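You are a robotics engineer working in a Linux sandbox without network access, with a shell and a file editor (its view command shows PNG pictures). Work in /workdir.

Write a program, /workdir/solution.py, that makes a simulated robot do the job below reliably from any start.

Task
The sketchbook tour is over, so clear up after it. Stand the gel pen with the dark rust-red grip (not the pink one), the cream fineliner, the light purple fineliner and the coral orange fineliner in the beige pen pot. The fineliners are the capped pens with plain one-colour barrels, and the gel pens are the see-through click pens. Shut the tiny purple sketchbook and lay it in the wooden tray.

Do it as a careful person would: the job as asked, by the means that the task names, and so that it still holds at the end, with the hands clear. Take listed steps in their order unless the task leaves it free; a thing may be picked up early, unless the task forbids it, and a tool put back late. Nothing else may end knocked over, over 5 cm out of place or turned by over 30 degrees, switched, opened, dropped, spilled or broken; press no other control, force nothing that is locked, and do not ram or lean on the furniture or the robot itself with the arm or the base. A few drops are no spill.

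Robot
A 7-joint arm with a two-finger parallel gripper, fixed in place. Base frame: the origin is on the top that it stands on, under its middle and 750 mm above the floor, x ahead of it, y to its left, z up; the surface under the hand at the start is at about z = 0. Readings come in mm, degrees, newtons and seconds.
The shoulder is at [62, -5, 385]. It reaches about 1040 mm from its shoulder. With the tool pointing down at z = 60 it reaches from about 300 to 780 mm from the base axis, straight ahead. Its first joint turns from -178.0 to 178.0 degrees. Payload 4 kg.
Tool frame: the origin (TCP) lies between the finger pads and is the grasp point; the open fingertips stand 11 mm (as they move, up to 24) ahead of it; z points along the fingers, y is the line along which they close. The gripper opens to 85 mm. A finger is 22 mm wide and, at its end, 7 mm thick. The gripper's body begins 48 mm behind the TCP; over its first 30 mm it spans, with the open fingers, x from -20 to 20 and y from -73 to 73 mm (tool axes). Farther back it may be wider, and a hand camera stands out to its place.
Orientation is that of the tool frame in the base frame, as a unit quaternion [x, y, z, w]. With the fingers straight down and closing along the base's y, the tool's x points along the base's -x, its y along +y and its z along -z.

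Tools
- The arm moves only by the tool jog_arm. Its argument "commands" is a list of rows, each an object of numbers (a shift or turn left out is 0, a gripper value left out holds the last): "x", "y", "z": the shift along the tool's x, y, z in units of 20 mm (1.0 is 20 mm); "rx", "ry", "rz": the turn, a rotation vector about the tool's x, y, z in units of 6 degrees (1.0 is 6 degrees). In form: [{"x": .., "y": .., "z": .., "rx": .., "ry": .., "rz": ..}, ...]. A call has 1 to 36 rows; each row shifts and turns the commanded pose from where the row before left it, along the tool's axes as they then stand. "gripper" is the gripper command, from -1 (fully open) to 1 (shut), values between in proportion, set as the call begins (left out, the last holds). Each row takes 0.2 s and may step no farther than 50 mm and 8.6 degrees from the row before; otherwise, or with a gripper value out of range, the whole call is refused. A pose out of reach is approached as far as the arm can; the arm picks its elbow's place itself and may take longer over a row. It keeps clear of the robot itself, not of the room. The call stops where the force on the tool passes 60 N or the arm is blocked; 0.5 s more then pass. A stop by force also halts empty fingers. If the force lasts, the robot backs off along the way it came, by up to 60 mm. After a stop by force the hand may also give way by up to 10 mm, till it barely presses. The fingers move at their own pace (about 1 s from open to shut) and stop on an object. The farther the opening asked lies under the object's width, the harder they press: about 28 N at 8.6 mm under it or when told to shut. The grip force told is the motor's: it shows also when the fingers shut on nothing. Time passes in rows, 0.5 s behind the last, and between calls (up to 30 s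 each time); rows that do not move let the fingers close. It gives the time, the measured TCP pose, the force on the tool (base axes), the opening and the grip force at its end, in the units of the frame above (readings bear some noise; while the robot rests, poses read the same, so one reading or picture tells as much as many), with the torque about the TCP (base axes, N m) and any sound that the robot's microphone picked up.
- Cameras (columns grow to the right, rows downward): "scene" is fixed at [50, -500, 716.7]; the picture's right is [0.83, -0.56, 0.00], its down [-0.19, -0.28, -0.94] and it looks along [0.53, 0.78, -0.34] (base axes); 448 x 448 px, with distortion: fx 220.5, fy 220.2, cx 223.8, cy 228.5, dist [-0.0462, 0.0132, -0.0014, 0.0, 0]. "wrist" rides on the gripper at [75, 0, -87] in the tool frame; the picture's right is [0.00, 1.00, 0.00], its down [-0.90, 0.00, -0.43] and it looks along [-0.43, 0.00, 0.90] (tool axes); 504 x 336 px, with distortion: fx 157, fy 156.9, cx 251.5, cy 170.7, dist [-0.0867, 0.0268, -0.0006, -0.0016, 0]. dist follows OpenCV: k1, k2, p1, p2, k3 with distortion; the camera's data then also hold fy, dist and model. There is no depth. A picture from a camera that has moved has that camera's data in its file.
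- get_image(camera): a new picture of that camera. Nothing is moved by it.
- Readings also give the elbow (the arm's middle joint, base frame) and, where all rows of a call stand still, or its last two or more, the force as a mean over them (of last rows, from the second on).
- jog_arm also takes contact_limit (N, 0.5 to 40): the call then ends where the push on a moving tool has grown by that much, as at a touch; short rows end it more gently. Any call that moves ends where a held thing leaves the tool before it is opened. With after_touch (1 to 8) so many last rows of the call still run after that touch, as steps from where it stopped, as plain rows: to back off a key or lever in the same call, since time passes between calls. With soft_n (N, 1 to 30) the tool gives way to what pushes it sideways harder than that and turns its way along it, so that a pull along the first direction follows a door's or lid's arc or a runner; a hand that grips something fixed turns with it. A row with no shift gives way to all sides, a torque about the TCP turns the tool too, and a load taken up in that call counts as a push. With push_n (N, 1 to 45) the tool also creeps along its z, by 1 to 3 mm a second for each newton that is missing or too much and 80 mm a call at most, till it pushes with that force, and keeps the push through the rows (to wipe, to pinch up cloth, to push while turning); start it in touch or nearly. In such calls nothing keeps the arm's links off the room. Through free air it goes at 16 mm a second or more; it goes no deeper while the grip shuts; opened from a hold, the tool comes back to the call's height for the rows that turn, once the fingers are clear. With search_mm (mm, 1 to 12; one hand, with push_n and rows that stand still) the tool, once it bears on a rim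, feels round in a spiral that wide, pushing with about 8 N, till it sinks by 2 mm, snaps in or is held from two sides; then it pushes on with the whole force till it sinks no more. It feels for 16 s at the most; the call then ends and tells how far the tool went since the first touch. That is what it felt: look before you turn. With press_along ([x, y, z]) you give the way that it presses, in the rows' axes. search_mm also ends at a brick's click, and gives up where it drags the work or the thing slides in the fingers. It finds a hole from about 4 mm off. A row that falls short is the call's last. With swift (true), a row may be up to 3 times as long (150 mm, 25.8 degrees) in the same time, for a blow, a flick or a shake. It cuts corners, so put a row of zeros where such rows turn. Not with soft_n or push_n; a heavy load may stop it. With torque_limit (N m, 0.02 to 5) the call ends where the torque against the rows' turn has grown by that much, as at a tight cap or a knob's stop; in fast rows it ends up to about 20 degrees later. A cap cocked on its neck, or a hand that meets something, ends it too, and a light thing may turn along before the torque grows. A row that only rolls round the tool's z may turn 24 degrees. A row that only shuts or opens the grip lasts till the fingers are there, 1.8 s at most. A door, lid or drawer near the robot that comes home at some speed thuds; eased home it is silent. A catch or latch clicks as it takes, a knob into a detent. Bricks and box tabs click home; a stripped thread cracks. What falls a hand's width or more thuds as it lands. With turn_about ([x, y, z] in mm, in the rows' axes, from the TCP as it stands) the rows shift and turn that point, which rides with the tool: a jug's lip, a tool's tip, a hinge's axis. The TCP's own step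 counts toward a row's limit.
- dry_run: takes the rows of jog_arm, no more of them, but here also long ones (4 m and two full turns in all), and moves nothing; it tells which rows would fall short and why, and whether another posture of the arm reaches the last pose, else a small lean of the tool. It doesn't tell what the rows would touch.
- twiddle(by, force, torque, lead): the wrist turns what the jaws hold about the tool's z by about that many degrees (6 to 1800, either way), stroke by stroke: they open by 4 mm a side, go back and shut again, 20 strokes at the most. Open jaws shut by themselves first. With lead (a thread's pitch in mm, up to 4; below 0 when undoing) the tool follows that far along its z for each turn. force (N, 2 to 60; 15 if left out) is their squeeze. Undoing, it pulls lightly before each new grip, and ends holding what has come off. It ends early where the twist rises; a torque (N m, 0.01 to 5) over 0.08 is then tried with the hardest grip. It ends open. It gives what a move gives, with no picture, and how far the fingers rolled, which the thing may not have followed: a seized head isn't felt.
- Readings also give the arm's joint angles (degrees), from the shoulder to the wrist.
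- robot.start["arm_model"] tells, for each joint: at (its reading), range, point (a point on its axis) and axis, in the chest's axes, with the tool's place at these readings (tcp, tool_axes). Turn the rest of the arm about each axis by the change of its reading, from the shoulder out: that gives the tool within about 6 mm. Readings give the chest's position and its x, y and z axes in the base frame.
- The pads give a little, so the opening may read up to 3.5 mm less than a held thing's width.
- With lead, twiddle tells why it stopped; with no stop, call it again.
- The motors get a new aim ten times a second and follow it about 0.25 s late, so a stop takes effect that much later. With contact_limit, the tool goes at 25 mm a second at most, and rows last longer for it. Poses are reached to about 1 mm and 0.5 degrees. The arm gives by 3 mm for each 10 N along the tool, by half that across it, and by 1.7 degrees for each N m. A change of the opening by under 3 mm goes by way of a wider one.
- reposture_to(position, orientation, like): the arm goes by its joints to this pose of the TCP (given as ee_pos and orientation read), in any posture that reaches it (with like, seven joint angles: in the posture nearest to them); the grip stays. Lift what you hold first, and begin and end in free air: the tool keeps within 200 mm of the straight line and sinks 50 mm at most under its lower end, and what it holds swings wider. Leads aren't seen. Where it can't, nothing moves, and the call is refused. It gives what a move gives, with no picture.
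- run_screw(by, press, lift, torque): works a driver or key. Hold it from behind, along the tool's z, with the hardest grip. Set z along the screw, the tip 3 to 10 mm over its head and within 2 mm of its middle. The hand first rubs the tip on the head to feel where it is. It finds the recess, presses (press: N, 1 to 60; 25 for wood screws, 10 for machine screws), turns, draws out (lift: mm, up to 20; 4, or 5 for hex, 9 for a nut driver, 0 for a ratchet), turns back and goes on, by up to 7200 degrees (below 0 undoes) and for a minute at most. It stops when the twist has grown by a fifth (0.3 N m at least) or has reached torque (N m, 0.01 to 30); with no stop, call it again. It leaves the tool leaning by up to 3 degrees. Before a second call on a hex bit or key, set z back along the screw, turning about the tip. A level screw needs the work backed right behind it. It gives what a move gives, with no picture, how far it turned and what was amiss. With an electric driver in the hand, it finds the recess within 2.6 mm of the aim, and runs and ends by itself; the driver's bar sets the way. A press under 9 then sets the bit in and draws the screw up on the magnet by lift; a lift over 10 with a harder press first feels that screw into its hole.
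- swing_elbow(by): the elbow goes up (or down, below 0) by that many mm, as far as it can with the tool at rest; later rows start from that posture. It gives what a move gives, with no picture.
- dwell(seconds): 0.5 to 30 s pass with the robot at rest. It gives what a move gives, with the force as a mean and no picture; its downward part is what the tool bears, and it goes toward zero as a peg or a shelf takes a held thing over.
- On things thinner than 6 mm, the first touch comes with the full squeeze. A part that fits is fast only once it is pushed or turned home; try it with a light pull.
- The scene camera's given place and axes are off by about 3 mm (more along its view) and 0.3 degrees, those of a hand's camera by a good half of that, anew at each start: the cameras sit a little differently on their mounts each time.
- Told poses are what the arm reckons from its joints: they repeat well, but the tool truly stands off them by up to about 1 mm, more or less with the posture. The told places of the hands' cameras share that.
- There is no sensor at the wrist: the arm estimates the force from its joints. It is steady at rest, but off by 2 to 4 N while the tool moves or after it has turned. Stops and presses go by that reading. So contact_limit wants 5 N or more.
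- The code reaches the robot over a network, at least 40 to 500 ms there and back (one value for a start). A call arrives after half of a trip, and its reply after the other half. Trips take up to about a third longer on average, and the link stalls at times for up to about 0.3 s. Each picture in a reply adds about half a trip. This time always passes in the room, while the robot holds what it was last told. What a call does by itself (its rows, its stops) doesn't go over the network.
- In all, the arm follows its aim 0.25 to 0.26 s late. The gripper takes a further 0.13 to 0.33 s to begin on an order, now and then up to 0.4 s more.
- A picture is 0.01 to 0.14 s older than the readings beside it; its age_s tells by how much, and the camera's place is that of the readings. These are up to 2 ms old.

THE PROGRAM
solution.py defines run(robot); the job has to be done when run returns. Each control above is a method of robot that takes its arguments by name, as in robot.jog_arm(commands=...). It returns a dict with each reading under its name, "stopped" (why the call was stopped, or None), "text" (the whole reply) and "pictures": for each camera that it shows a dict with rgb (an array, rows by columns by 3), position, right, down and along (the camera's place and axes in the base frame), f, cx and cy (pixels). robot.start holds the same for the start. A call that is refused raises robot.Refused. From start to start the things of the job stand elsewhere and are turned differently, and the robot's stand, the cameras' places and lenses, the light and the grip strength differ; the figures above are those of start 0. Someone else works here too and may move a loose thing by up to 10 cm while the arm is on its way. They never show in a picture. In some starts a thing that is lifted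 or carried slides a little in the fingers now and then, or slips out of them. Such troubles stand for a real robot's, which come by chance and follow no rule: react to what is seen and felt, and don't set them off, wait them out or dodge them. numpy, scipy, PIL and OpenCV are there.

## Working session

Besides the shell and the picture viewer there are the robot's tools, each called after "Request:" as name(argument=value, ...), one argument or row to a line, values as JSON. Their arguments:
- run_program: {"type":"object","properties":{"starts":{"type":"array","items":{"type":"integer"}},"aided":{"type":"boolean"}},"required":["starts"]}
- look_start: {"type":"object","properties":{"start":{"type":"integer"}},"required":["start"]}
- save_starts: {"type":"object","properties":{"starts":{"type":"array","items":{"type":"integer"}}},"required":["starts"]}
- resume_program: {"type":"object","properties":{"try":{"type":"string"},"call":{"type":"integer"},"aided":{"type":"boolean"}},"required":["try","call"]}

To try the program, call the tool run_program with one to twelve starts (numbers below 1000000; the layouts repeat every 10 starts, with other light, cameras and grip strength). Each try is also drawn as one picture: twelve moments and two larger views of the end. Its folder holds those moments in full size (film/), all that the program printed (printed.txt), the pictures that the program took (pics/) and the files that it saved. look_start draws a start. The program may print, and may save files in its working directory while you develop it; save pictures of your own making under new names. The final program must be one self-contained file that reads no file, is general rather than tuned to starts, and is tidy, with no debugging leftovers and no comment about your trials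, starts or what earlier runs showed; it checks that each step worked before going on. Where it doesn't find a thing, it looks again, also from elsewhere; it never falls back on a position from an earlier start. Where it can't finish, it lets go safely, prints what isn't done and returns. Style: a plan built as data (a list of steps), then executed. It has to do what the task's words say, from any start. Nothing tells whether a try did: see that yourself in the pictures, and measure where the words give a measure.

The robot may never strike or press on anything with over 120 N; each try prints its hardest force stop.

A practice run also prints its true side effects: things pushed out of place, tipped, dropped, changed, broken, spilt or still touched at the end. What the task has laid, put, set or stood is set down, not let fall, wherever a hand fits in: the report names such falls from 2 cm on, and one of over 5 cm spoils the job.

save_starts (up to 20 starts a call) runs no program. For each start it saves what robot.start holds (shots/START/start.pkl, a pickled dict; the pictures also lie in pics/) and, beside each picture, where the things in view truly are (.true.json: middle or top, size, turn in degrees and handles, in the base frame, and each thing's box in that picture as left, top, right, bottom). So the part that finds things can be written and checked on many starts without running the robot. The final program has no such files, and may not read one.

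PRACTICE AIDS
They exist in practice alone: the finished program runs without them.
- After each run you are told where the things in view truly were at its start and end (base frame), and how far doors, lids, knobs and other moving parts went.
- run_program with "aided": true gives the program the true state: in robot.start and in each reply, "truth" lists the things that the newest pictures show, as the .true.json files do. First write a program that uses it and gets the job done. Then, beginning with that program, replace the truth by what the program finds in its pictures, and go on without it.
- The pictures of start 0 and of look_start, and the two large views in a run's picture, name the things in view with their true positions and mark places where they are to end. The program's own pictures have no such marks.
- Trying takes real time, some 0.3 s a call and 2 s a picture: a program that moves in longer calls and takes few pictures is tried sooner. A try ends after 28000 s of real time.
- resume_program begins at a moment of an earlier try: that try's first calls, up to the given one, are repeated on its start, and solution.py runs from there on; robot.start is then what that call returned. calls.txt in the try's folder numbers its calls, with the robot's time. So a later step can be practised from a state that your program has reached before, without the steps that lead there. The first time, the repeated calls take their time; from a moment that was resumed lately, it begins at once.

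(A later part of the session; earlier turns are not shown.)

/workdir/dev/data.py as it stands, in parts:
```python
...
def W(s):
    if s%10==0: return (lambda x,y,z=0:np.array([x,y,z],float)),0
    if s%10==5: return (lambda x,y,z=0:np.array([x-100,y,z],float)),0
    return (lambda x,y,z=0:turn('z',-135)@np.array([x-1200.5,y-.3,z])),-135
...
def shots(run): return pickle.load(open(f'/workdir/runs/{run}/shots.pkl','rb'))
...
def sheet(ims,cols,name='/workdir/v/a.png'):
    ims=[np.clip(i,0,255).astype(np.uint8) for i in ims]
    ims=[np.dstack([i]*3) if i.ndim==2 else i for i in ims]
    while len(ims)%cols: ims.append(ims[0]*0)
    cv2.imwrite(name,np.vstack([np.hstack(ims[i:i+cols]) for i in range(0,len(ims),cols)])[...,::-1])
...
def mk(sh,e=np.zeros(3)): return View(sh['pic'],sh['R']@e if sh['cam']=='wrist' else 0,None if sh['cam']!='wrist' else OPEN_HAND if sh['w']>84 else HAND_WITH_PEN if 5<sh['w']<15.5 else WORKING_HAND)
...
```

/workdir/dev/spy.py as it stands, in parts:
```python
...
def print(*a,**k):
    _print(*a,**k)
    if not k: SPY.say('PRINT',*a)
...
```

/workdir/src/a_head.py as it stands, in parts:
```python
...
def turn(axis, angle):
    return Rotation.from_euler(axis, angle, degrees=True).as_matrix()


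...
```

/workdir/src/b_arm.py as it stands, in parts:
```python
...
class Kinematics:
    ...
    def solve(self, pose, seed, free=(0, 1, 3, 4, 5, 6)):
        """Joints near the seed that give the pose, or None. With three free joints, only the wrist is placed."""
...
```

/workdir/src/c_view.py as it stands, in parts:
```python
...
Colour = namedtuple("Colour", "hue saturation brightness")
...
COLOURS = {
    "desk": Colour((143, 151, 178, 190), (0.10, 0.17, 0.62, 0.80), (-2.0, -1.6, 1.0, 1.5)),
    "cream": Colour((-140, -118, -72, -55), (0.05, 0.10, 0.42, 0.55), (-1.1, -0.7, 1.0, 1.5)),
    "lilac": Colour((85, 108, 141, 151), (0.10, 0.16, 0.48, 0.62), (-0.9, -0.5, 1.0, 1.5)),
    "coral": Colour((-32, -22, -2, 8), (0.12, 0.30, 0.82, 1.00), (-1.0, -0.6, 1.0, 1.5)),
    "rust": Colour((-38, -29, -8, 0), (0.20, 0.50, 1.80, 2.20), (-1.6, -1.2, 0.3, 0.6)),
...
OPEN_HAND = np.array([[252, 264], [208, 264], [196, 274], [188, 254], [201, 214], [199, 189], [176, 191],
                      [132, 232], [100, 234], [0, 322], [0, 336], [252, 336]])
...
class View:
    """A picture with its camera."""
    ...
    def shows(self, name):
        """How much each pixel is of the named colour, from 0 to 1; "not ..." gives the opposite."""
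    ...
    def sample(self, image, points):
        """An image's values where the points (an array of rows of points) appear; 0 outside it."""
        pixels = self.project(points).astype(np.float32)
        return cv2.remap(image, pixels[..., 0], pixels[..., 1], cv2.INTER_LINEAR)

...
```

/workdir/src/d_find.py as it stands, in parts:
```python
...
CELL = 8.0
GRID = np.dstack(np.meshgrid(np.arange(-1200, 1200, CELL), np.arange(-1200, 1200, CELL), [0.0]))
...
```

```bash
cd /workdir; cat > dev/moved.py <<'E'
exec(open('/workdir/dev/data.py').read())
np.set_printoptions(precision=0,suppress=True,linewidth=250)
for run in sys.argv[1:]:
    S=shots(run.split('/')[-1]); seen={}; out=[]
    for i,sh in enumerate(S):
        for t in sh['truth'] or []:
            if t['name'] not in('gel pen','fineliner pen','tiny sketchbook','pen pot','wooden display tray'): continue
            c=np.array(t['centre'])
            if c[2]>(50 if t['name']=='pen pot' else 15): continue
            L=seen.setdefault(t['name'],[])
            if all(np.linalg.norm((c-o)[:2])>6 for o in L):
                L.append(c)
                if i>5: out.append(f"{i}:{t['name']}{c}")
    print(run,*out)
E
python dev/moved.py runs/00[5-7]*; grep -c "scene" runs/00[5-7]*/log.txt | tr '\n' ' '
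```

```text
runs/005_start11 8:fineliner pen[679. -22.   5.]
runs/005_start15 8:fineliner pen[636. 496.   5.] 26:fineliner pen[404. 227.   5.]
runs/006_start12
runs/006_start13
runs/006_start16
runs/006_start20 12:fineliner pen[736. 496.   5.] 57:tiny sketchbook[891.  32.   8.]
runs/007_start14 18:fineliner pen[659. -65.   5.] 18:fineliner pen[669. -43.   5.] 55:tiny sketchbook[243. 302.   8.]
runs/007_start17 52:tiny sketchbook[208. 311.  11.]
runs/007_start18 58:fineliner pen[669. -43.   5.] 58:fineliner pen[659. -65.   5.] 58:fineliner pen[679. -22.   5.] 115:tiny sketchbook[574. 282.  15.]
runs/007_start19 79:tiny sketchbook[548. 295.   3.] 104:tiny sketchbook[523. 294.   3.]
runs/007_start21
runs/007_start25
runs/007_start27 6:gel pen[521. 194.   7.] 54:tiny sketchbook[206. 312.   8.]
runs/007_start28 6:tiny sketchbook[579. 289.   3.] 60:fineliner pen[679. -22.   5.] 67:fineliner pen[669. -44.   5.] 67:fineliner pen[659. -65.   5.] 78:tiny sketchbook[290. 442.   3.]
runs/005_start11/log.txt:1 runs/005_start15/log.txt:1 runs/006_start12/log.txt:1 runs/006_start13/log.txt:1 runs/006_start16/log.txt:2 runs/006_start20/log.txt:3 runs/007_start14/log.txt:3 runs/007_start17/log.txt:2 runs/007_start18/log.txt:7 runs/007_start19/log.txt:3 runs/007_start21/log.txt:1 runs/007_start25/log.txt:2 runs/007_start27/log.txt:3 runs/007_start28/log.txt:5 
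```

```bash
cd /workdir; awk '/STEP stand the light/{f=1} /STEP stand the coral/{f=0} f' runs/007_start19/log.txt | cut -c1-200 | sed -n 18,42p; echo ....;  awk '/STEP lay the/{f=1} f' runs/007_start28/log.txt | grep -v "choose\|^  shot" | cut -c1-170 | grep -B6 -A28 "left the tool" | head -60
```

```text
    find light purple fineliner 0.99 [674.3 297.8   0. ] az 91.4 c 0 0.2s
    choose cost 16 (17.0, 135.0) [21. 65.  0. 53. -0. 62. 71.] 0.0s
  rep  146.4 [675.4, 232.6, 106.7] F [-4.8, -3.7, 1.4] w 85.3 q [20 65 -1 53  2 62 70]  
  shot 28 wrist
    find light purple fineliner 0.96 [673.7 298.    0. ] az 451.5 c 0 0.1s
  jog {'gripper': 0.6} 149.1 [675.5, 232.9, 107.0] F [-5.0, -3.6, 2.2] w 17.2 q [20 65 -1 53  2 62 70]  {'mean force': [-5.03, -3.28, 2.11]}
  jog  150.3 [675.5, 238.4, 47.4] F [-3.0, -2.8, 1.6] w 17.2 q [20 70 -2 53  2 57 70]  
  shot 29 wrist
    stays light purple fineliner True 0.0s
  jog  151.6 [675.1, 238.3, 44.7] F [-1.3, -3.3, 2.2] w 17.2 q [20 70 -2 53  2 57 70]  
  jog {'contact_limit': 6.0} 154.7 [675.9, 237.7, 24.1] F [-2.4, -1.2, 1.7] w 17.2 q [20 73 -2 52  2 56 69] stopped in row 10: the force on the tool changed by as much as was asked; the commanded po {
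  jog  155.6 [674.8, 237.9, 25.3] F [-3.1, -0.7, 0.6] w 17.2 q [20 72 -2 52  2 56 69]  
  jog {'gripper': 1.0} 157.1 [674.9, 237.9, 25.4] F [-3.2, 0.1, 0.5] w 9.1 q [20 72 -2 52  2 56 70]  {'mean force': [-3.1, 0.1, 0.53]}
  jog  158.3 [675.4, 238.0, 40.7] F [-1.4, 0.1, 0.4] w 9.1 q [20 71 -2 52  2 57 70]  
  jog  159.6 [674.9, 237.6, 100.7] F [-1.1, -0.9, -1.1] w 9.1 q [20 66 -2 53  2 62 69]  
  shot 30 wrist
    choose cost 0 345 [98. 54.  0. 93. 60. 84. 30.] 0.0s
  rep  162.9 [437.5, 142.8, 176.0] F [-1.9, -1.1, 0.1] w 9.1 q [20 42 -1 94  2 62 70]  
  rep  165.8 [310.8, 201.9, 226.0] F [-0.1, 3.3, -1.4] w 9.1 q [ 65  40  -2 106  31  73  49]  
reposture_to REFUSED it found no way there; nothing moved
  rep  167.9 [279.2, 257.1, 275.5] F [1.4, 1.8, -2.2] w 9.1 q [ 87  40  -3 112  46  80  39]  
reposture_to REFUSED it found no way there; nothing moved
  rep  169.6 [252.3, 296.8, 304.7] F [1.4, 3.3, -1.8] w 9.1 q [ 98  39  -3 114  53  83  34]  
reposture_to REFUSED it found no way there; nothing moved
PRINT Setback in 'stand the light purple fineliner in the pot': a move was refused (it found no way there; nothing moved)
....
  rep  377.2 [328.9, 287.0, 272.6] F [-1.6, 0.3, 1.0] w 49.6 q [ 46  21  -1 108   0  51   0]  
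    find wooden tray 0.65 [365.  327.3   0. ] az 44.8 c 0 0.1s
  rep  379.4 [323.7, 283.6, 201.6] F [-1.5, 0.3, 1.2] w 49.6 q [ 46  27  -1 114   1  38  -1]  
    find wooden tray 0.57 [379. 340.   0.] az 44.5 c 0 0.1s
  rep  381.9 [476.9, 185.7, 272.4] F [-0.5, 0.1, -0.5] w 49.6 q [24 28  0 96  0 56  0]  
    find wooden tray 0.42 [410.7 364.7   0. ] az 43.8 c 0 0.1s
  rep  385.9 [309.5, 478.2, 271.6] F [-0.4, 0.0, -0.1] w 0.0 q [62 38 -1 78  1 64  0] the held thing left the tool; the commanded pose is now the measured one {'heard': '
PRINT Setback in 'lay the sketchbook in the tray': a move was stopped (the held thing left the tool; the commanded pose is now the measured one)
  jog {'gripper': 1.0} 386.9 [309.5, 478.2, 271.7] F [-0.3, 0.3, -0.1] w 0.0 q [62 38 -1 78  1 64  0]  {'mean force': [-0.51, 0.17, 0.12]}
  jog {'gripper': 0.53} 388.4 [309.5, 478.2, 271.6] F [-0.7, 0.0, -0.1] w 19.9 q [62 38 -1 78  1 64  0]  {'mean force': [-0.78, 0.04, -0.09]}
  jog  389.4 [309.5, 478.2, 271.6] F [-0.7, -0.3, -0.6] w 19.9 q [62 38 -1 78  1 64  0]  {'mean force': [-0.59, -0.11, -0.45]}
  jog {'gripper': -1.0} 391.5 [309.5, 478.2, 271.5] F [-0.4, -0.4, -0.3] w 85.1 q [62 38 -1 78  1 64 -1]  {'mean force': [-0.41, -0.3, -0.44]}
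  rep  394.5 [278.5, 420.3, 91.8] F [-1.8, -0.9, -0.2] w 85.1 q [ 62  48  -1 101   2  32  -2]  
    find tiny sketchbook 0.94 [289.6 444.4   0. ] az 226.1 c 0 0.9s
  rep  400.8 [336.7, 399.1, 101.3] F [-2.2, -0.9, -0.3] w 85.1 q [54 47 -2 99  3 34 78]  
    find tiny sketchbook 0.97 [287.4 443.8   0. ] az 47.0 c 0 0.3s
  jog {'gripper': -0.53} 402.9 [336.6, 399.1, 101.3] F [-2.3, -1.0, -1.2] w 65.2 q [54 47 -2 99  3 34 78]  {'mean force': [-2.26, -0.89, -0.85]}
  jog  404.2 [287.5, 444.2, 66.5] F [0.1, -1.1, -1.0] w 65.2 q [62 52 -2 96  3 32 72]  
    stays tiny sketchbook True 0.0s
  jog {'gripper': -0.18} 406.1 [287.3, 444.1, 66.9] F [-0.5, -1.1, -1.3] w 50.1 q [62 52 -2 96  3 32 72]  {'mean force': [-0.19, -1.26, -1.34]}
  jog  407.1 [287.2, 444.3, 41.8] F [-1.1, 0.2, -2.1] w 50.1 q [61 55 -2 96  3 29 72]  
  jog {'contact_limit': 6.0} 410.1 [288.1, 442.9, 20.8] F [-1.6, -0.3, 1.6] w 50.4 q [62 58 -2 95  3 27 72] stopped in row 10: the force on the tool changed by as much as
  jog  411.1 [288.0, 442.8, 24.4] F [0.2, -0.9, 1.8] w 50.1 q [62 57 -2 95  3 28 72]  
  jog {'gripper': 1.0} 413.1 [288.3, 443.4, 24.8] F [-0.9, -0.6, 1.9] w 37.2 q [62 57 -2 95  3 28 71]  {'mean force': [-0.68, -0.76, 1.65]}
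  jog  414.3 [287.5, 442.9, 38.9] F [-1.2, -1.4, -0.5] w 37.2 q [62 55 -2 96  3 29 71]  
  jog  415.8 [287.4, 443.2, 99.5] F [-1.2, -0.6, 0.6] w 37.2 q [61 48 -3 96  4 36 71]  
  rep  418.3 [369.9, 267.3, 202.7] F [0.1, -0.1, 1.4] w 37.2 q [ 40  29  -2 110   1  40  50]  
    find wooden tray 0.70 [354.4 317.2   0. ] az 44.2 c 0 0.1s
  rep  422.0 [397.8, 273.8, 172.2] F [0.5, -2.1, 1.5] w 37.2 q [ 38  35  -1 107   1  38  95]  
    find wooden tray 0.92 [352.8 316.3   0. ] az 44.2 c 0 0.1s
  jog  424.1 [353.3, 315.8, 70.4] F [0.1, 0.0, 1.1] w 37.2 q [ 48  47   1 110  -1  22  88]  
    stays wooden tray True 0.0s
  jog  425.4 [351.8, 316.5, 53.0] F [-1.4, -2.1, 0.7] w 37.2 q [ 47  50   0 110  -1  20  88]  
  jog {'contact_limit': 6.0} 428.4 [353.6, 316.4, 29.7] F [0.3, 0.3, 4.2] w 37.2 q [ 47  53   0 109  -1  18  88]  
PRINT down [ 0.8  0.1 -1.2]
  jog {'gripper': -0.13} 430.1 [353.4, 316.4, 29.8] F [0.4, 0.6, -0.2] w 47.9 q [ 47  53   0 109  -1  18  88]  {'mean force': [0.57, 0.59, -0.08]}
```

```bash
cd /workdir; grep -n -B7 -A3 "blocked" runs/007_start18/log.txt | grep -v "^.*shot" | cut -c1-220 | head -50; python - <<'E'
exec(open('/workdir/dev/data.py').read())
for r in ('007_start19','007_start25','006_start20'):
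    S=shots(r)
    for sh in S[:2]:
        if sh['cam']=='scene': print(r,sh['pic']['position'],sh['pic']['along'])
E
awk '/STEP stand the light/{f=1} /STEP stand the coral/{f=0} f' runs/007_start19/log.txt | cut -c1-150 | grep -A8 "choose cost .* 3[0-9][05] \|choose cost .* [0-9][05] \[" | grep "choose\|rep\|PRINT"; ls runs/007_start19
```

```text
714-    choose cost 36 None [-8. 46.  0. 68. -0. 52.  0.] 0.1s
715-  rep  622.6 [525.8, 71.7, 164.0] F [-0.9, -0.5, -0.8] w 85.2 q [ 8 41  0 97  0 46  1]  
716-  rep  624.8 [722.7, -94.0, 255.2] F [-1.4, -0.3, 1.8] w 85.2 q [-8 46  1 68 -1 52  1]  
718-    find tiny sketchbook 0.00 [0. 0. 0.] az 0.0 c 0 0.0s
719-    choose cost 100 None [-27.  73.   0.  25. -45.  75.  87.] 0.3s
720-  rep  628.3 [645.1, -85.6, 223.8] F [-1.7, 0.4, 0.1] w 85.2 q [-19  48   0  72 -22  63  43]  
721:  rep  630.6 [763.1, -113.4, 229.7] F [-1.9, -0.2, -1.3] w 85.2 q [-26  61  -3  52 -39  67  78] the arm was blocked (hand on something outside); the commanded pose is now the measured on {'the forearm leant on someth
722:PRINT Setback in 'lay the sketchbook in the tray': a move was stopped (the arm was blocked (hand on something outside); the commanded pose is now the measured one)
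723-  jog  631.4 [763.2, -112.0, 232.4] F [-2.9, 0.3, 0.4] w 85.2 q [-26  61  -3  49 -38  69  77]  {'mean force': [-2.29, 0.07, -0.36], 'stops so far': 1}
724-  jog {'gripper': -1.0} 632.1 [763.3, -112.0, 232.4] F [-1.8, 0.9, -0.7] w 85.2 q [-26  61  -3  49 -38  69  77]  {'mean force': [-2.34, 0.19, -0.32], 'stops so far': 1}
725-    choose cost 0 None [ 39.  37.   0. 104.  -0.  40.  96.] 0.1s
--
817-    choose cost 36 None [-8. 46.  0. 68. -0. 52.  0.] 0.1s
818-  rep  714.8 [592.0, -75.4, 246.7] F [-1.0, -1.5, 1.0] w 85.2 q [-8 36  0 87  0 52  1]  {'stops so far': 1}
819-  rep  716.4 [723.6, -94.2, 255.3] F [-0.5, -0.5, -0.4] w 85.2 q [-8 46  1 67 -1 52  1]  {'stops so far': 1}
821-    find tiny sketchbook 0.00 [0. 0. 0.] az 0.0 c 0 0.0s
822-    choose cost 100 None [-27.  73.   0.  25. -45.  75.  87.] 0.3s
823-  rep  719.9 [646.4, -84.3, 223.9] F [-1.2, 0.3, -0.2] w 85.2 q [-19  48   0  72 -23  63  43]  {'stops so far': 1}
824:  rep  722.2 [768.3, -109.1, 238.0] F [-3.6, 0.1, -1.0] w 85.2 q [-26  60  -4  53 -41  66  80] the arm was blocked (forearm on something outside); the commanded pose is now the measured {'the forearm leant on somethi
825:PRINT Setback in 'lay the sketchbook in the tray': a move was stopped (the arm was blocked (forearm on something outside); the commanded pose is now the measured one)
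826-  jog  723.0 [766.9, -105.6, 239.1] F [-1.5, 1.1, 0.2] w 85.2 q [-26  62  -3  49 -40  69  79]  {'mean force': [-1.91, 0.01, 0.68], 'the forearm leant on something, up to 31 N': '', 'hardest press of base, trunk or ar
827-  jog {'gripper': -1.0} 723.8 [766.7, -105.4, 239.1] F [-1.3, 0.9, 0.1] w 85.2 q [-26  62  -3  49 -40  70  79]  {'mean force': [-1.26, 1.02, 0.08], 'the forearm leant on something, up to 36 N': '', 'hardest press of 
828-STEP take the hand clear
007_start19 [400.  500.  716.7] [-0.09 -0.5  -0.86]
007_start25 [ 220.  -500.   716.7] [ 0.29  0.82 -0.5 ]
006_start20 [ 50.  500.  556.7] [ 0.68 -0.59 -0.45]
    choose cost 0 345 [98. 54.  0. 93. 60. 84. 30.] 0.0s
  rep  162.9 [437.5, 142.8, 176.0] F [-1.9, -1.1, 0.1] w 9.1 q [20 42 -1 94  2 62 70]  
  rep  165.8 [310.8, 201.9, 226.0] F [-0.1, 3.3, -1.4] w 9.1 q [ 65  40  -2 106  31  73  49]  
reposture_to REFUSED it found no way there; nothing moved
  rep  167.9 [279.2, 257.1, 275.5] F [1.4, 1.8, -2.2] w 9.1 q [ 87  40  -3 112  46  80  39]  
reposture_to REFUSED it found no way there; nothing moved
  rep  169.6 [252.3, 296.8, 304.7] F [1.4, 3.3, -1.8] w 9.1 q [ 98  39  -3 114  53  83  34]  
reposture_to REFUSED it found no way there; nothing moved
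PRINT Setback in 'stand the light purple fineliner in the pot': a move was refused (it found no way there; nothing moved)
    choose cost 0 345 [98. 54.  0. 93. 60. 84. 30.] 0.0s
  rep  217.3 [437.7, 143.3, 176.0] F [0.5, -1.0, 0.1] w 9.1 q [20 42 -1 94  2 62 70]  
  rep  220.3 [310.8, 202.6, 226.1] F [2.1, 2.4, -1.3] w 9.1 q [ 65  41  -2 106  31  74  50]  
reposture_to REFUSED it found no way there; nothing moved
  rep  222.5 [279.0, 257.2, 276.4] F [2.3, 1.5, -1.0] w 9.1 q [ 87  40  -3 112  46  80  39]  
reposture_to REFUSED it found no way there; nothing moved
  rep  224.2 [252.2, 296.5, 305.3] F [2.9, 1.6, -1.4] w 9.1 q [ 98  39  -3 114  53  83  34]  
reposture_to REFUSED it found no way there; nothing moved
PRINT Setback in 'stand the light purple fineliner in the pot': a move was refused (it found no way there; nothing moved)
    choose cost 0 345 [98. 54.  0. 93. 60. 84. 30.] 0.0s
  rep  272.9 [437.3, 142.4, 171.6] F [-0.5, -0.4, -1.5] w 9.1 q [18 42 -4 95  4 61 67]  
  rep  275.6 [373.0, 240.7, 184.4] F [0.8, 1.4, -3.2] w 9.1 q [58 48 -2 94 32 72 48]  
  rep  278.3 [265.5, 431.8, 254.4] F [2.9, 2.2, -3.1] w 9.1 q [98 54  0 93 60 84 30]  
calls.txt
film
film.png
log.txt
pics
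printed.txt
shots.pkl
solution.py
```

```bash
cd /workdir; python - <<'E'
exec(open('/workdir/dev/data.py').read())
ims=[]
for r in ('007_start18','007_start25','006_start20','007_start19','007_start14','007_start17'):
    S=shots(r)
    for sh in S[:2]:
        if sh['cam']=='scene': ims.append(sh['pic']['rgb']); print(r,sh['pic']['position'])
sheet(ims,3)
S=shots('007_start18')
names={}
for sh in S:
    for t in sh['truth'] or []:
        c=np.array(t.get('centre',t.get('top',[0,0,0]))); w=turn('z',135)@c+[1200.5,.3,0]
        if w[2]>25 and 'pen' not in t['name'] and 'sketchbook' not in t['name']: names[t['name']]=(w.round(),t.get('size'),t.get('yaw'))
for k,v in names.items(): print(k,v)
E
```

```text
007_start18 [ 50.  500.  556.8]
007_start25 [ 220.  -500.   716.7]
006_start20 [ 50.  500.  556.7]
007_start19 [400.  500.  716.7]
007_start14 [400.  650.  716.8]
007_start17 [220.  650.  556.8]
lamp arm (array([481., 519., 428.]), None, None)
tin lid (array([1010.,  311.,   26.]), [86.0, 86.0, 10.0], -125.0)
stapler lever (array([1041.,  536.,   35.]), None, None)
embosser lever (array([1171.,  539.,   54.]), None, None)
```

View /workdir/v/a.png

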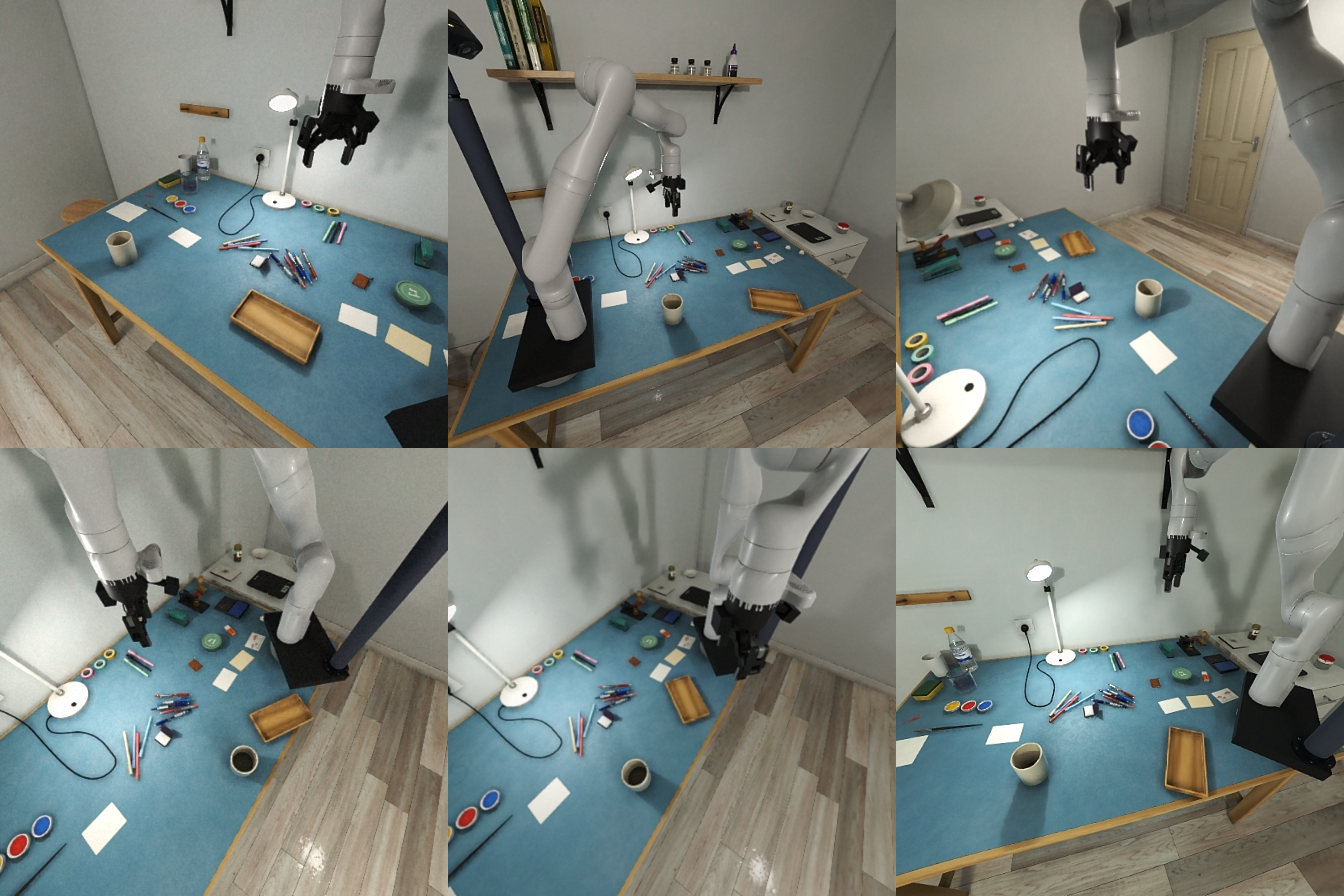

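```bash
cd /workdir; python - <<'E'
exec(open('/workdir/dev/data.py').read())
def sc(r): return [mk(sh) for sh in shots(r)[:2] if sh['cam']=='scene'][0]
def ray(v,px):
    K=np.array([[v.focal[0],0,v.middle[0]],[0,v.focal[1],v.middle[1]],[0,0,1]])
    d=np.r_[cv2.undistortPoints(np.array([[px]],float),K,v.lens)[0,0],1]@v.axes; return d/np.linalg.norm(d)
a,b=sc('007_start19'),sc('007_start25')
na=np.cross(ray(a,(338,215)),ray(a,(447,72))); nb=np.cross(ray(b,(72,255)),ray(b,(5,95)))
for z in (105,300,500,700,900):
    print(z,np.linalg.solve([na[:2],nb[:2]],[na@a.eye-na[2]*z,nb@b.eye-nb[2]*z]))
COLOURS['floor']=Colour((-75,-62,-25,-12),(0.10,0.16,0.55,0.7),(-2,-1.6,1,1.5))
ims=[]
for s in range(20):
    try: st=pickle.load(open(f'shots/{s}/start.pkl','rb'))
    except Exception as e: continue
    im=np.zeros(GRID.shape,np.uint8)
    for cam in ('scene','wrist'):
        v=View(st['pictures'][cam],0,OPEN_HAND if cam=='wrist' else None)
        im[...,2]|=255*ndimage.binary_opening(v.sample(v.shows('desk'),GRID)>0.6,iterations=4).astype(np.uint8)
        im[...,0]|=255*ndimage.binary_opening(v.sample(v.shows('floor'),GRID)>0.6,iterations=4).astype(np.uint8)
    f,_=W(s)
    P=np.array([f(-150,-140),f(1400,-140),f(1400,665),f(-150,665)])
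    cv2.polylines(im,[np.round((P-GRID[0,0])[:,:2]/CELL).astype(np.int32)],True,(0,255,0),1)
    im[0]=im[:,0]=255
    ims.append(im)
sheet(ims,5)
E
```

```text
105 [-63.65 171.49]
300 [-59.85 167.74]
500 [-55.96 163.88]
700 [-52.07 160.03]
900 [-48.18 156.18]
```

View /workdir/v/a.png

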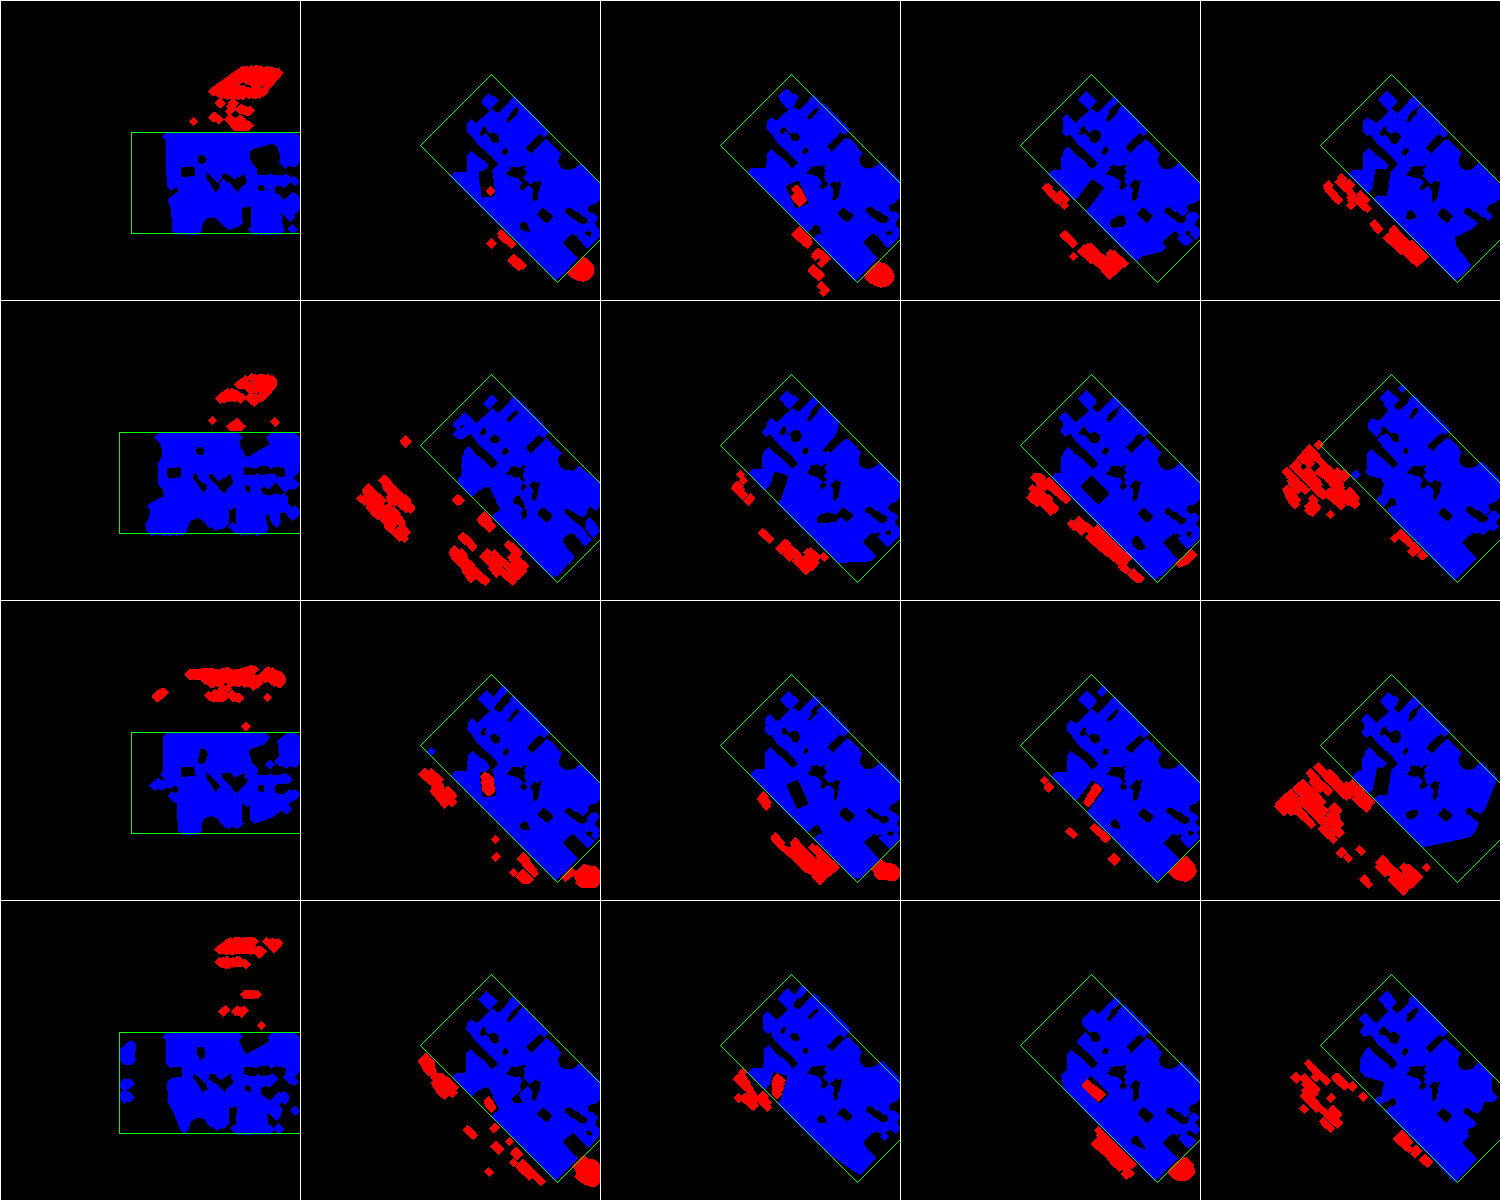

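```bash
cd /workdir; python - <<'E'
exec(open('/workdir/dev/data.py').read())
ims=[]
for r,idx in (('007_start14',[12,13,14,15,23,24,25,26,31,32,33,34,39,40,41,42]),('007_start25',[12,13,14,15,20,21,22,23,28,29,30,31,36,37,38,39])):
    S=shots(r)
    for i in idx: ims.append(cv2.resize(S[i]['pic']['rgb'][:215,207:297],None,fx=2,fy=2,interpolation=cv2.INTER_CUBIC))
sheet(ims[:24],8)
E
```

```text
(no output)
```

View /workdir/v/a.png

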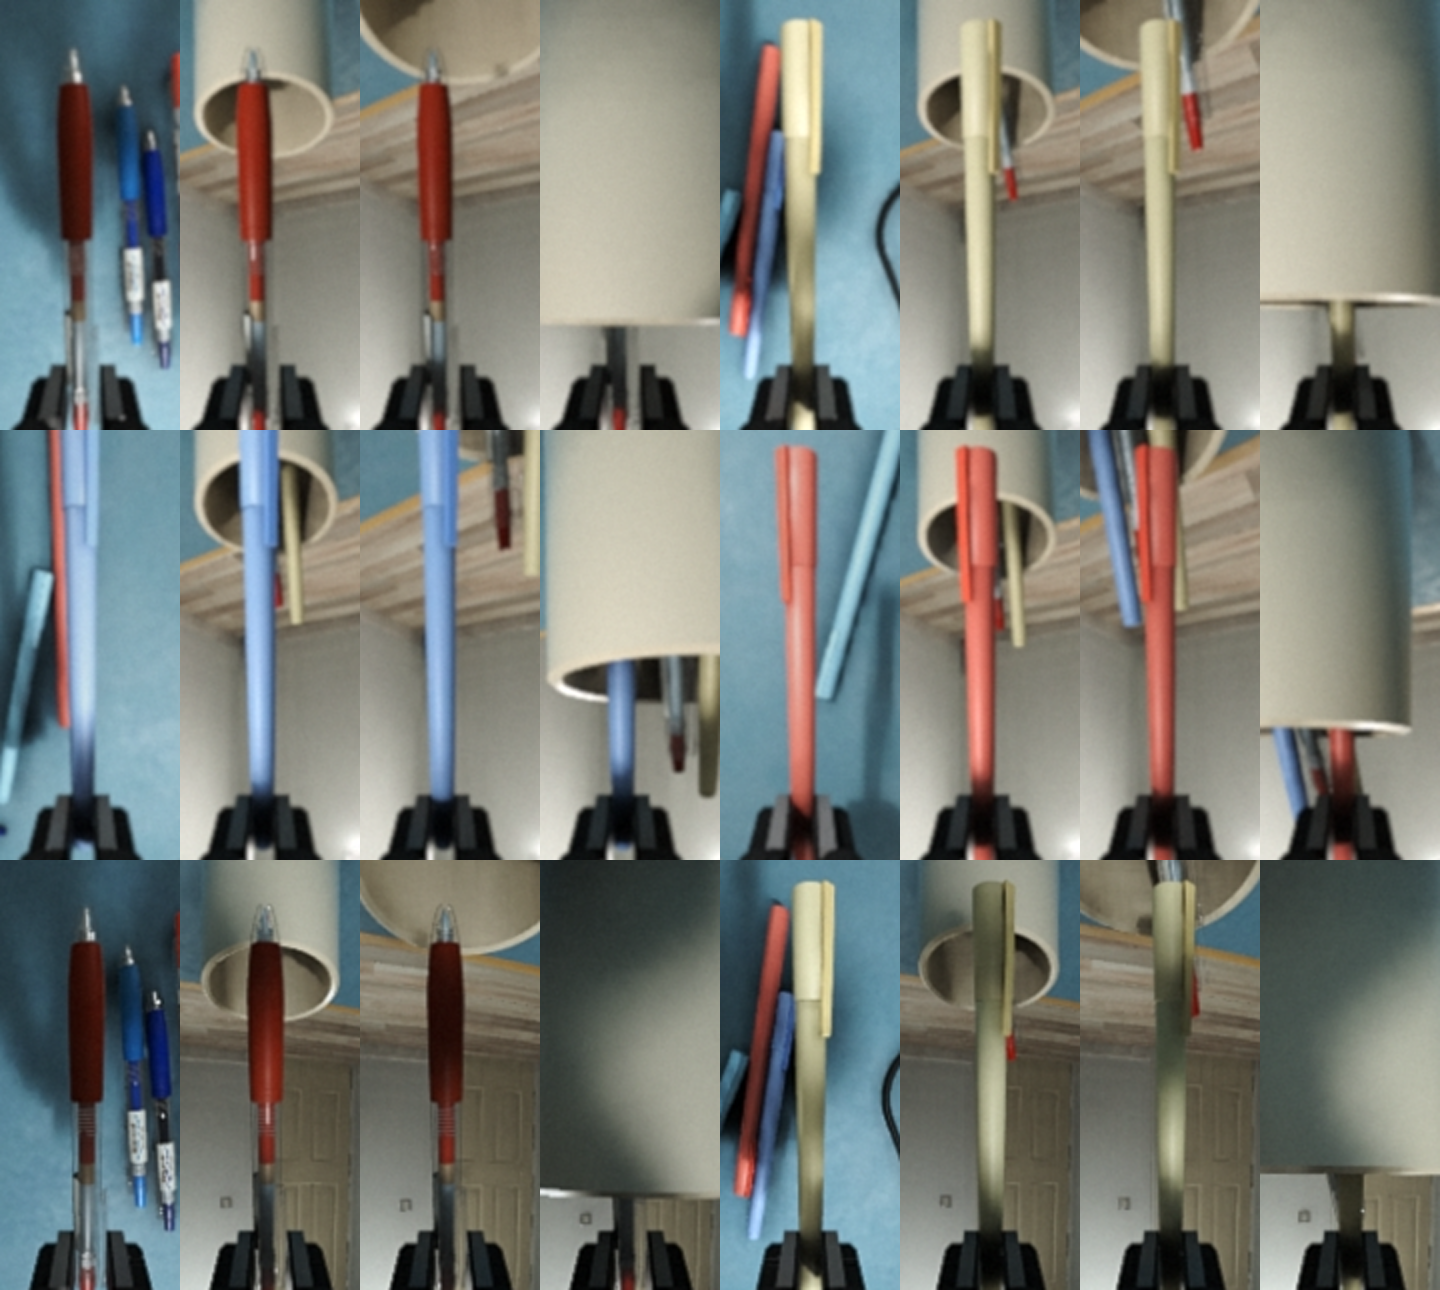

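```bash
cd /workdir; for s in 18 19 25; do echo == $s; awk '/STEP lay the/{f=1} f' runs/007_start$s/log.txt | grep -A12 "PRINT Setback.*tray" | grep "contact\|gripper" | cut -c1-260 | head -5; done; python - <<'E'
exec(open('/workdir/dev/data.py').read())
np.set_printoptions(precision=0)
for r,idx in (('007_start17',range(45,53)),('007_start21',range(43,51)),('007_start18',[44,45,46,47,114,115,116]),('007_start19',[78,79])):
    S=shots(r)
    for i in idx:
        sh=S[i]
        print(r,i,sh['w'],[(t['name'][15:],sh['R'].T@(np.array(t['centre'])-sh['p']),t.get('size')) for t in sh['truth'] if 'tiny' in t['name'] or 'charm' in t['name']])
E
```

```text
== 18
  jog {'gripper': 1.0} 485.6 [324.7, 283.4, 171.7] F [1.8, -0.1, -1.1] w 49.3 q [ 47  31   0 116   0  33  -2]  {'mean force': [1.89, -0.22, -1.11]}
  jog {'contact_limit': 6.0} 494.8 [582.4, 293.3, 51.1] F [1.1, 2.6, -0.2] w 49.3 q [30 62  0 72  0 46 16] stopped in row 25: the force on the tool changed by as much as was asked; the commanded po {'stopped in row 25': "the force on the tool changed by as muc
  jog {'gripper': -0.53} 495.9 [581.9, 292.3, 50.7] F [0.8, 3.7, 0.4] w 64.8 q [30 62  0 72  0 46 16]  {'mean force': [0.87, 3.61, 0.09]}
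  jog {'gripper': -1.0} 498.9 [582.5, 292.7, 171.0] F [1.6, 2.4, 0.6] w 85.2 q [29 52  0 70  1 58 16]  {'mean force': [1.19, 2.54, 0.79]}
  jog {'gripper': -1.0} 517.8 [586.5, 287.9, 200.5] F [0.3, -1.8, 0.1] w 85.2 q [ 29  50   1  68  -1  62 -12]  {'mean force': [0.21, -1.85, 0.18]}
== 19
  jog {'gripper': 1.0} 434.5 [218.0, 304.1, 171.8] F [2.5, 5.4, 0.3] w 49.1 q [ 47  30 -21 124  20  30 113]  {'mean force': [2.34, 5.34, 0.22]}
  jog {'contact_limit': 6.0} 451.2 [579.8, 291.9, 26.9] F [0.1, 0.4, 2.4] w 49.1 q [29 65  0 72  0 43 16] stopped in row 33: the force on the tool changed by as much as was asked; the commanded po {'heard': 'thud', 'stopped in row 33': "the force on the tool c
  jog {'gripper': -0.53} 452.9 [579.3, 291.5, 26.8] F [0.8, 0.1, 0.5] w 65.3 q [29 64  0 72  0 43 16]  {'mean force': [0.6, 0.01, 0.37]}
  jog {'gripper': -1.0} 456.2 [578.8, 291.4, 146.8] F [0.7, -0.8, 0.0] w 85.3 q [29 53 -1 72  1 55 16]  {'mean force': [0.72, -0.9, 0.04]}
  jog {'gripper': 1.0} 506.2 [218.4, 303.8, 171.3] F [2.8, 4.7, -0.9] w 49.1 q [ 46  30 -21 124  20  30 112]  {'mean force': [2.75, 4.79, -1.02]}
== 25
  jog {'gripper': 1.0} 298.9 [772.1, -46.0, 171.5] F [0.0, -0.8, -0.8] w 49.1 q [ -4  72   1  24  -1  84 -26]  {'mean force': [-0.14, -0.65, -0.68]}
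  jog {'contact_limit': 6.0} 312.3 [485.3, 204.6, 27.4] F [-1.3, 0.8, -1.5] w 49.1 q [ 26  55   0 101   0  24 -26] stopped in row 33: the force on the tool changed by as much as was asked; the commanded po {'stopped in row 33': "the force on the tool changed b
  jog {'gripper': -0.53} 313.5 [485.3, 204.6, 27.2] F [-1.0, 0.8, -1.3] w 65.3 q [ 26  55   0 101   0  24 -26]  {'mean force': [-1.07, 0.68, -1.2]}
  jog {'gripper': -1.0} 316.2 [484.2, 203.7, 146.9] F [-1.0, -0.2, -0.9] w 85.2 q [ 26  41   0 100   0  39 -25]  {'mean force': [-0.91, -0.32, -0.88]}
  jog {'gripper': 1.0} 362.7 [772.7, -46.2, 172.0] F [1.1, 0.3, -0.4] w 49.1 q [ -4  73   1  23  -1  85 -26]  {'mean force': [0.96, 0.37, -0.44]}
007_start17 45 85.3 [(' cover', array([64.,  2., 84.]), None), (' sketchbook leaf', array([63.,  3., 84.]), None), (' charm', array([51., 38., 88.]), None)]
007_start17 46 85.3 [(' cover', array([64.,  0., 93.]), None), (' charm', array([41., 32., 97.]), None), (' sketchbook leaf', array([63.,  1., 93.]), None)]
007_start17 47 65.2 [(' cover', array([-2.,  1., 54.]), None), ('', array([-2.,  2., 60.]), [38.0, 53.0, 6.0]), (' sketchbook leaf', array([-2.,  2., 54.]), None), (' charm', array([-24.,  33.,  58.]), None)]
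007_start17 48 49.3 [(' cover', array([-0.,  0., 11.]), None), ('', array([-0.,  2., 17.]), [38.0, 53.0, 6.0]), (' sketchbook leaf', array([-1.,  1., 12.]), None)]
007_start17 49 49.3 [(' cover', array([-1.,  1., 12.]), None), ('', array([-1.,  1., 18.]), [38.0, 53.0, 6.0]), (' sketchbook leaf', array([-2., -0., 13.]), None), ('over', array([-269., -137.,  195.]), None)]
007_start17 50 49.3 [(' cover', array([-1.,  0., 12.]), None), ('', array([-1.,  0., 18.]), [38.0, 53.0, 6.0]), (' sketchbook leaf', array([-2., -0., 13.]), None), ('over', array([ -74., -330.,  165.]), None)]
007_start17 51 49.3 [(' cover', array([-2.,  1., 12.]), None), ('', array([-2.,  1., 18.]), [38.0, 53.0, 6.0]), (' sketchbook leaf', array([-2.,  1., 13.]), None), ('over', array([-133., -355.,   60.]), None)]
007_start17 52 85.3 [(' cover', array([105.,   1.,  75.]), None), ('', array([105.,   2.,  81.]), [38.0, 53.0, 6.0]), (' sketchbook leaf', array([105.,   1.,  76.]), None), (' charm', array([110.,  36.,  82.]), None)]
007_start21 43 85.1 [(' cover', array([64.,  1., 83.]), None), (' sketchbook leaf', array([63.,  1., 83.]), None), (' charm', array([80., 35., 87.]), None)]
007_start21 44 85.1 [(' cover', array([63., -1., 93.]), None), (' sketchbook leaf', array([62., -1., 93.]), None)]
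007_start21 45 65.2 [(' cover', array([-2.,  2., 53.]), None), ('', array([-2.,  2., 59.]), [38.0, 53.0, 6.0]), (' sketchbook leaf', array([-3.,  1., 53.]), None), (' charm', array([-24.,  32.,  57.]), None)]
007_start21 46 49.2 [(' cover', array([-1., -0., 13.]), None), ('', array([-11.,   1.,  33.]), [38.0, 53.0, 6.0]), (' sketchbook leaf', array([-6., -1., 29.]), None)]
007_start21 47 49.2 [(' cover', array([-2., -0., 14.]), None), ('', array([-10.,   0.,  33.]), [38.0, 53.0, 6.0]), (' sketchbook leaf', array([-7., -0., 29.]), None), ('over', array([-219.,  -99.,  195.]), None)]
007_start21 48 49.2 [(' cover', array([-1.,  0., 13.]), None), ('', array([-11.,   0.,  33.]), [38.0, 53.0, 6.0]), (' sketchbook leaf', array([-6., -0., 29.]), None), ('over', array([-116., -238.,  164.]), None), ('', array([-116., -238.,  168.]), [38.0, 53.0, 5.0])]
007_start21 49 49.2 [(' cover', array([-2., -0., 13.]), None), ('', array([-12.,  -0.,  33.]), [38.0, 53.0, 6.0]), (' sketchbook leaf', array([-8., -1., 29.]), None), ('over', array([-175., -238.,   63.]), None)]
007_start21 50 85.1 [(' cover', array([65.,  0., 78.]), None), (' sketchbook leaf', array([65.,  1., 78.]), None), (' charm', array([63., 38., 82.]), None), ('over', array([-212., -100.,   86.]), None)]
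007_start18 44 85.2 [(' cover', array([61., -0., 93.]), None), (' charm', array([38., 30., 97.]), None), (' sketchbook leaf', array([61., -0., 93.]), None)]
007_start18 45 65.1 [(' cover', array([-3.,  1., 54.]), None), ('', array([-2.,  2., 60.]), [38.0, 53.0, 6.0]), (' sketchbook leaf', array([-3.,  1., 54.]), None), (' charm', array([-26.,  32.,  58.]), None)]
007_start18 46 49.6 [(' cover', array([-3., -0., 12.]), None), ('', array([-3., -0., 18.]), [38.0, 53.0, 6.0]), (' sketchbook leaf', array([-4., -1., 13.]), None)]
007_start18 47 49.6 [(' cover', array([-3., -1., 11.]), None), ('', array([-3.,  0., 18.]), [38.0, 53.0, 6.0]), (' sketchbook leaf', array([-4., -0., 13.]), None), ('over', array([-109.,  268.,  197.]), None)]
007_start18 114 49.3 [(' cover', array([ 2., -0., 11.]), None), ('', array([-14.,   0.,  31.]), [38.0, 53.0, 6.0]), (' charm', array([-21.,  27.,  12.]), None)]
007_start18 115 85.2 [(' cover', array([80., 10., 77.]), None), ('', array([54.,  6., 77.]), [38.0, 53.0, 6.0]), (' charm', array([59., 35., 60.]), None)]
007_start18 116 85.2 [(' cover', array([75.,  1., 87.]), None), ('', array([49.,  1., 87.]), [38.0, 53.0, 6.0]), (' charm', array([58., 28., 70.]), None)]
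007_start19 78 49.1 [(' cover', array([-2., -0., 11.]), None), ('', array([-12.,  -0.,  32.]), [38.0, 53.0, 6.0]), (' sketchbook leaf', array([-7., -1., 29.]), None)]
007_start19 79 0.0 [(' cover', array([ 38., -17.,  82.]), None), ('', array([ 39., -16.,  89.]), [38.0, 53.0, 6.0]), (' sketchbook leaf', array([ 38., -17.,  83.]), None), (' charm', array([28., 20., 87.]), None)]
```

```bash
cd /workdir; python - <<'E'
exec(open('/workdir/dev/data.py').read())
ims=[]
for r,i,c in (('007_start18',45,(252,178)),('007_start17',52,(262,70)),('007_start18',115,(262,110)),('007_start21',47,(252,200)),('007_start28',80,(252,178)),('007_start28',82,(252,190))):
    S=shots(r); im=S[i]['pic']['rgb'].astype(float)
    ims.append(255*(cv2.resize(im[c[1]-45:c[1]+45,c[0]-55:c[0]+55],None,fx=4,fy=4,interpolation=cv2.INTER_CUBIC).clip(0,255)/255)**.6)
sheet(ims,3)
E
```

```text
(no output)
```

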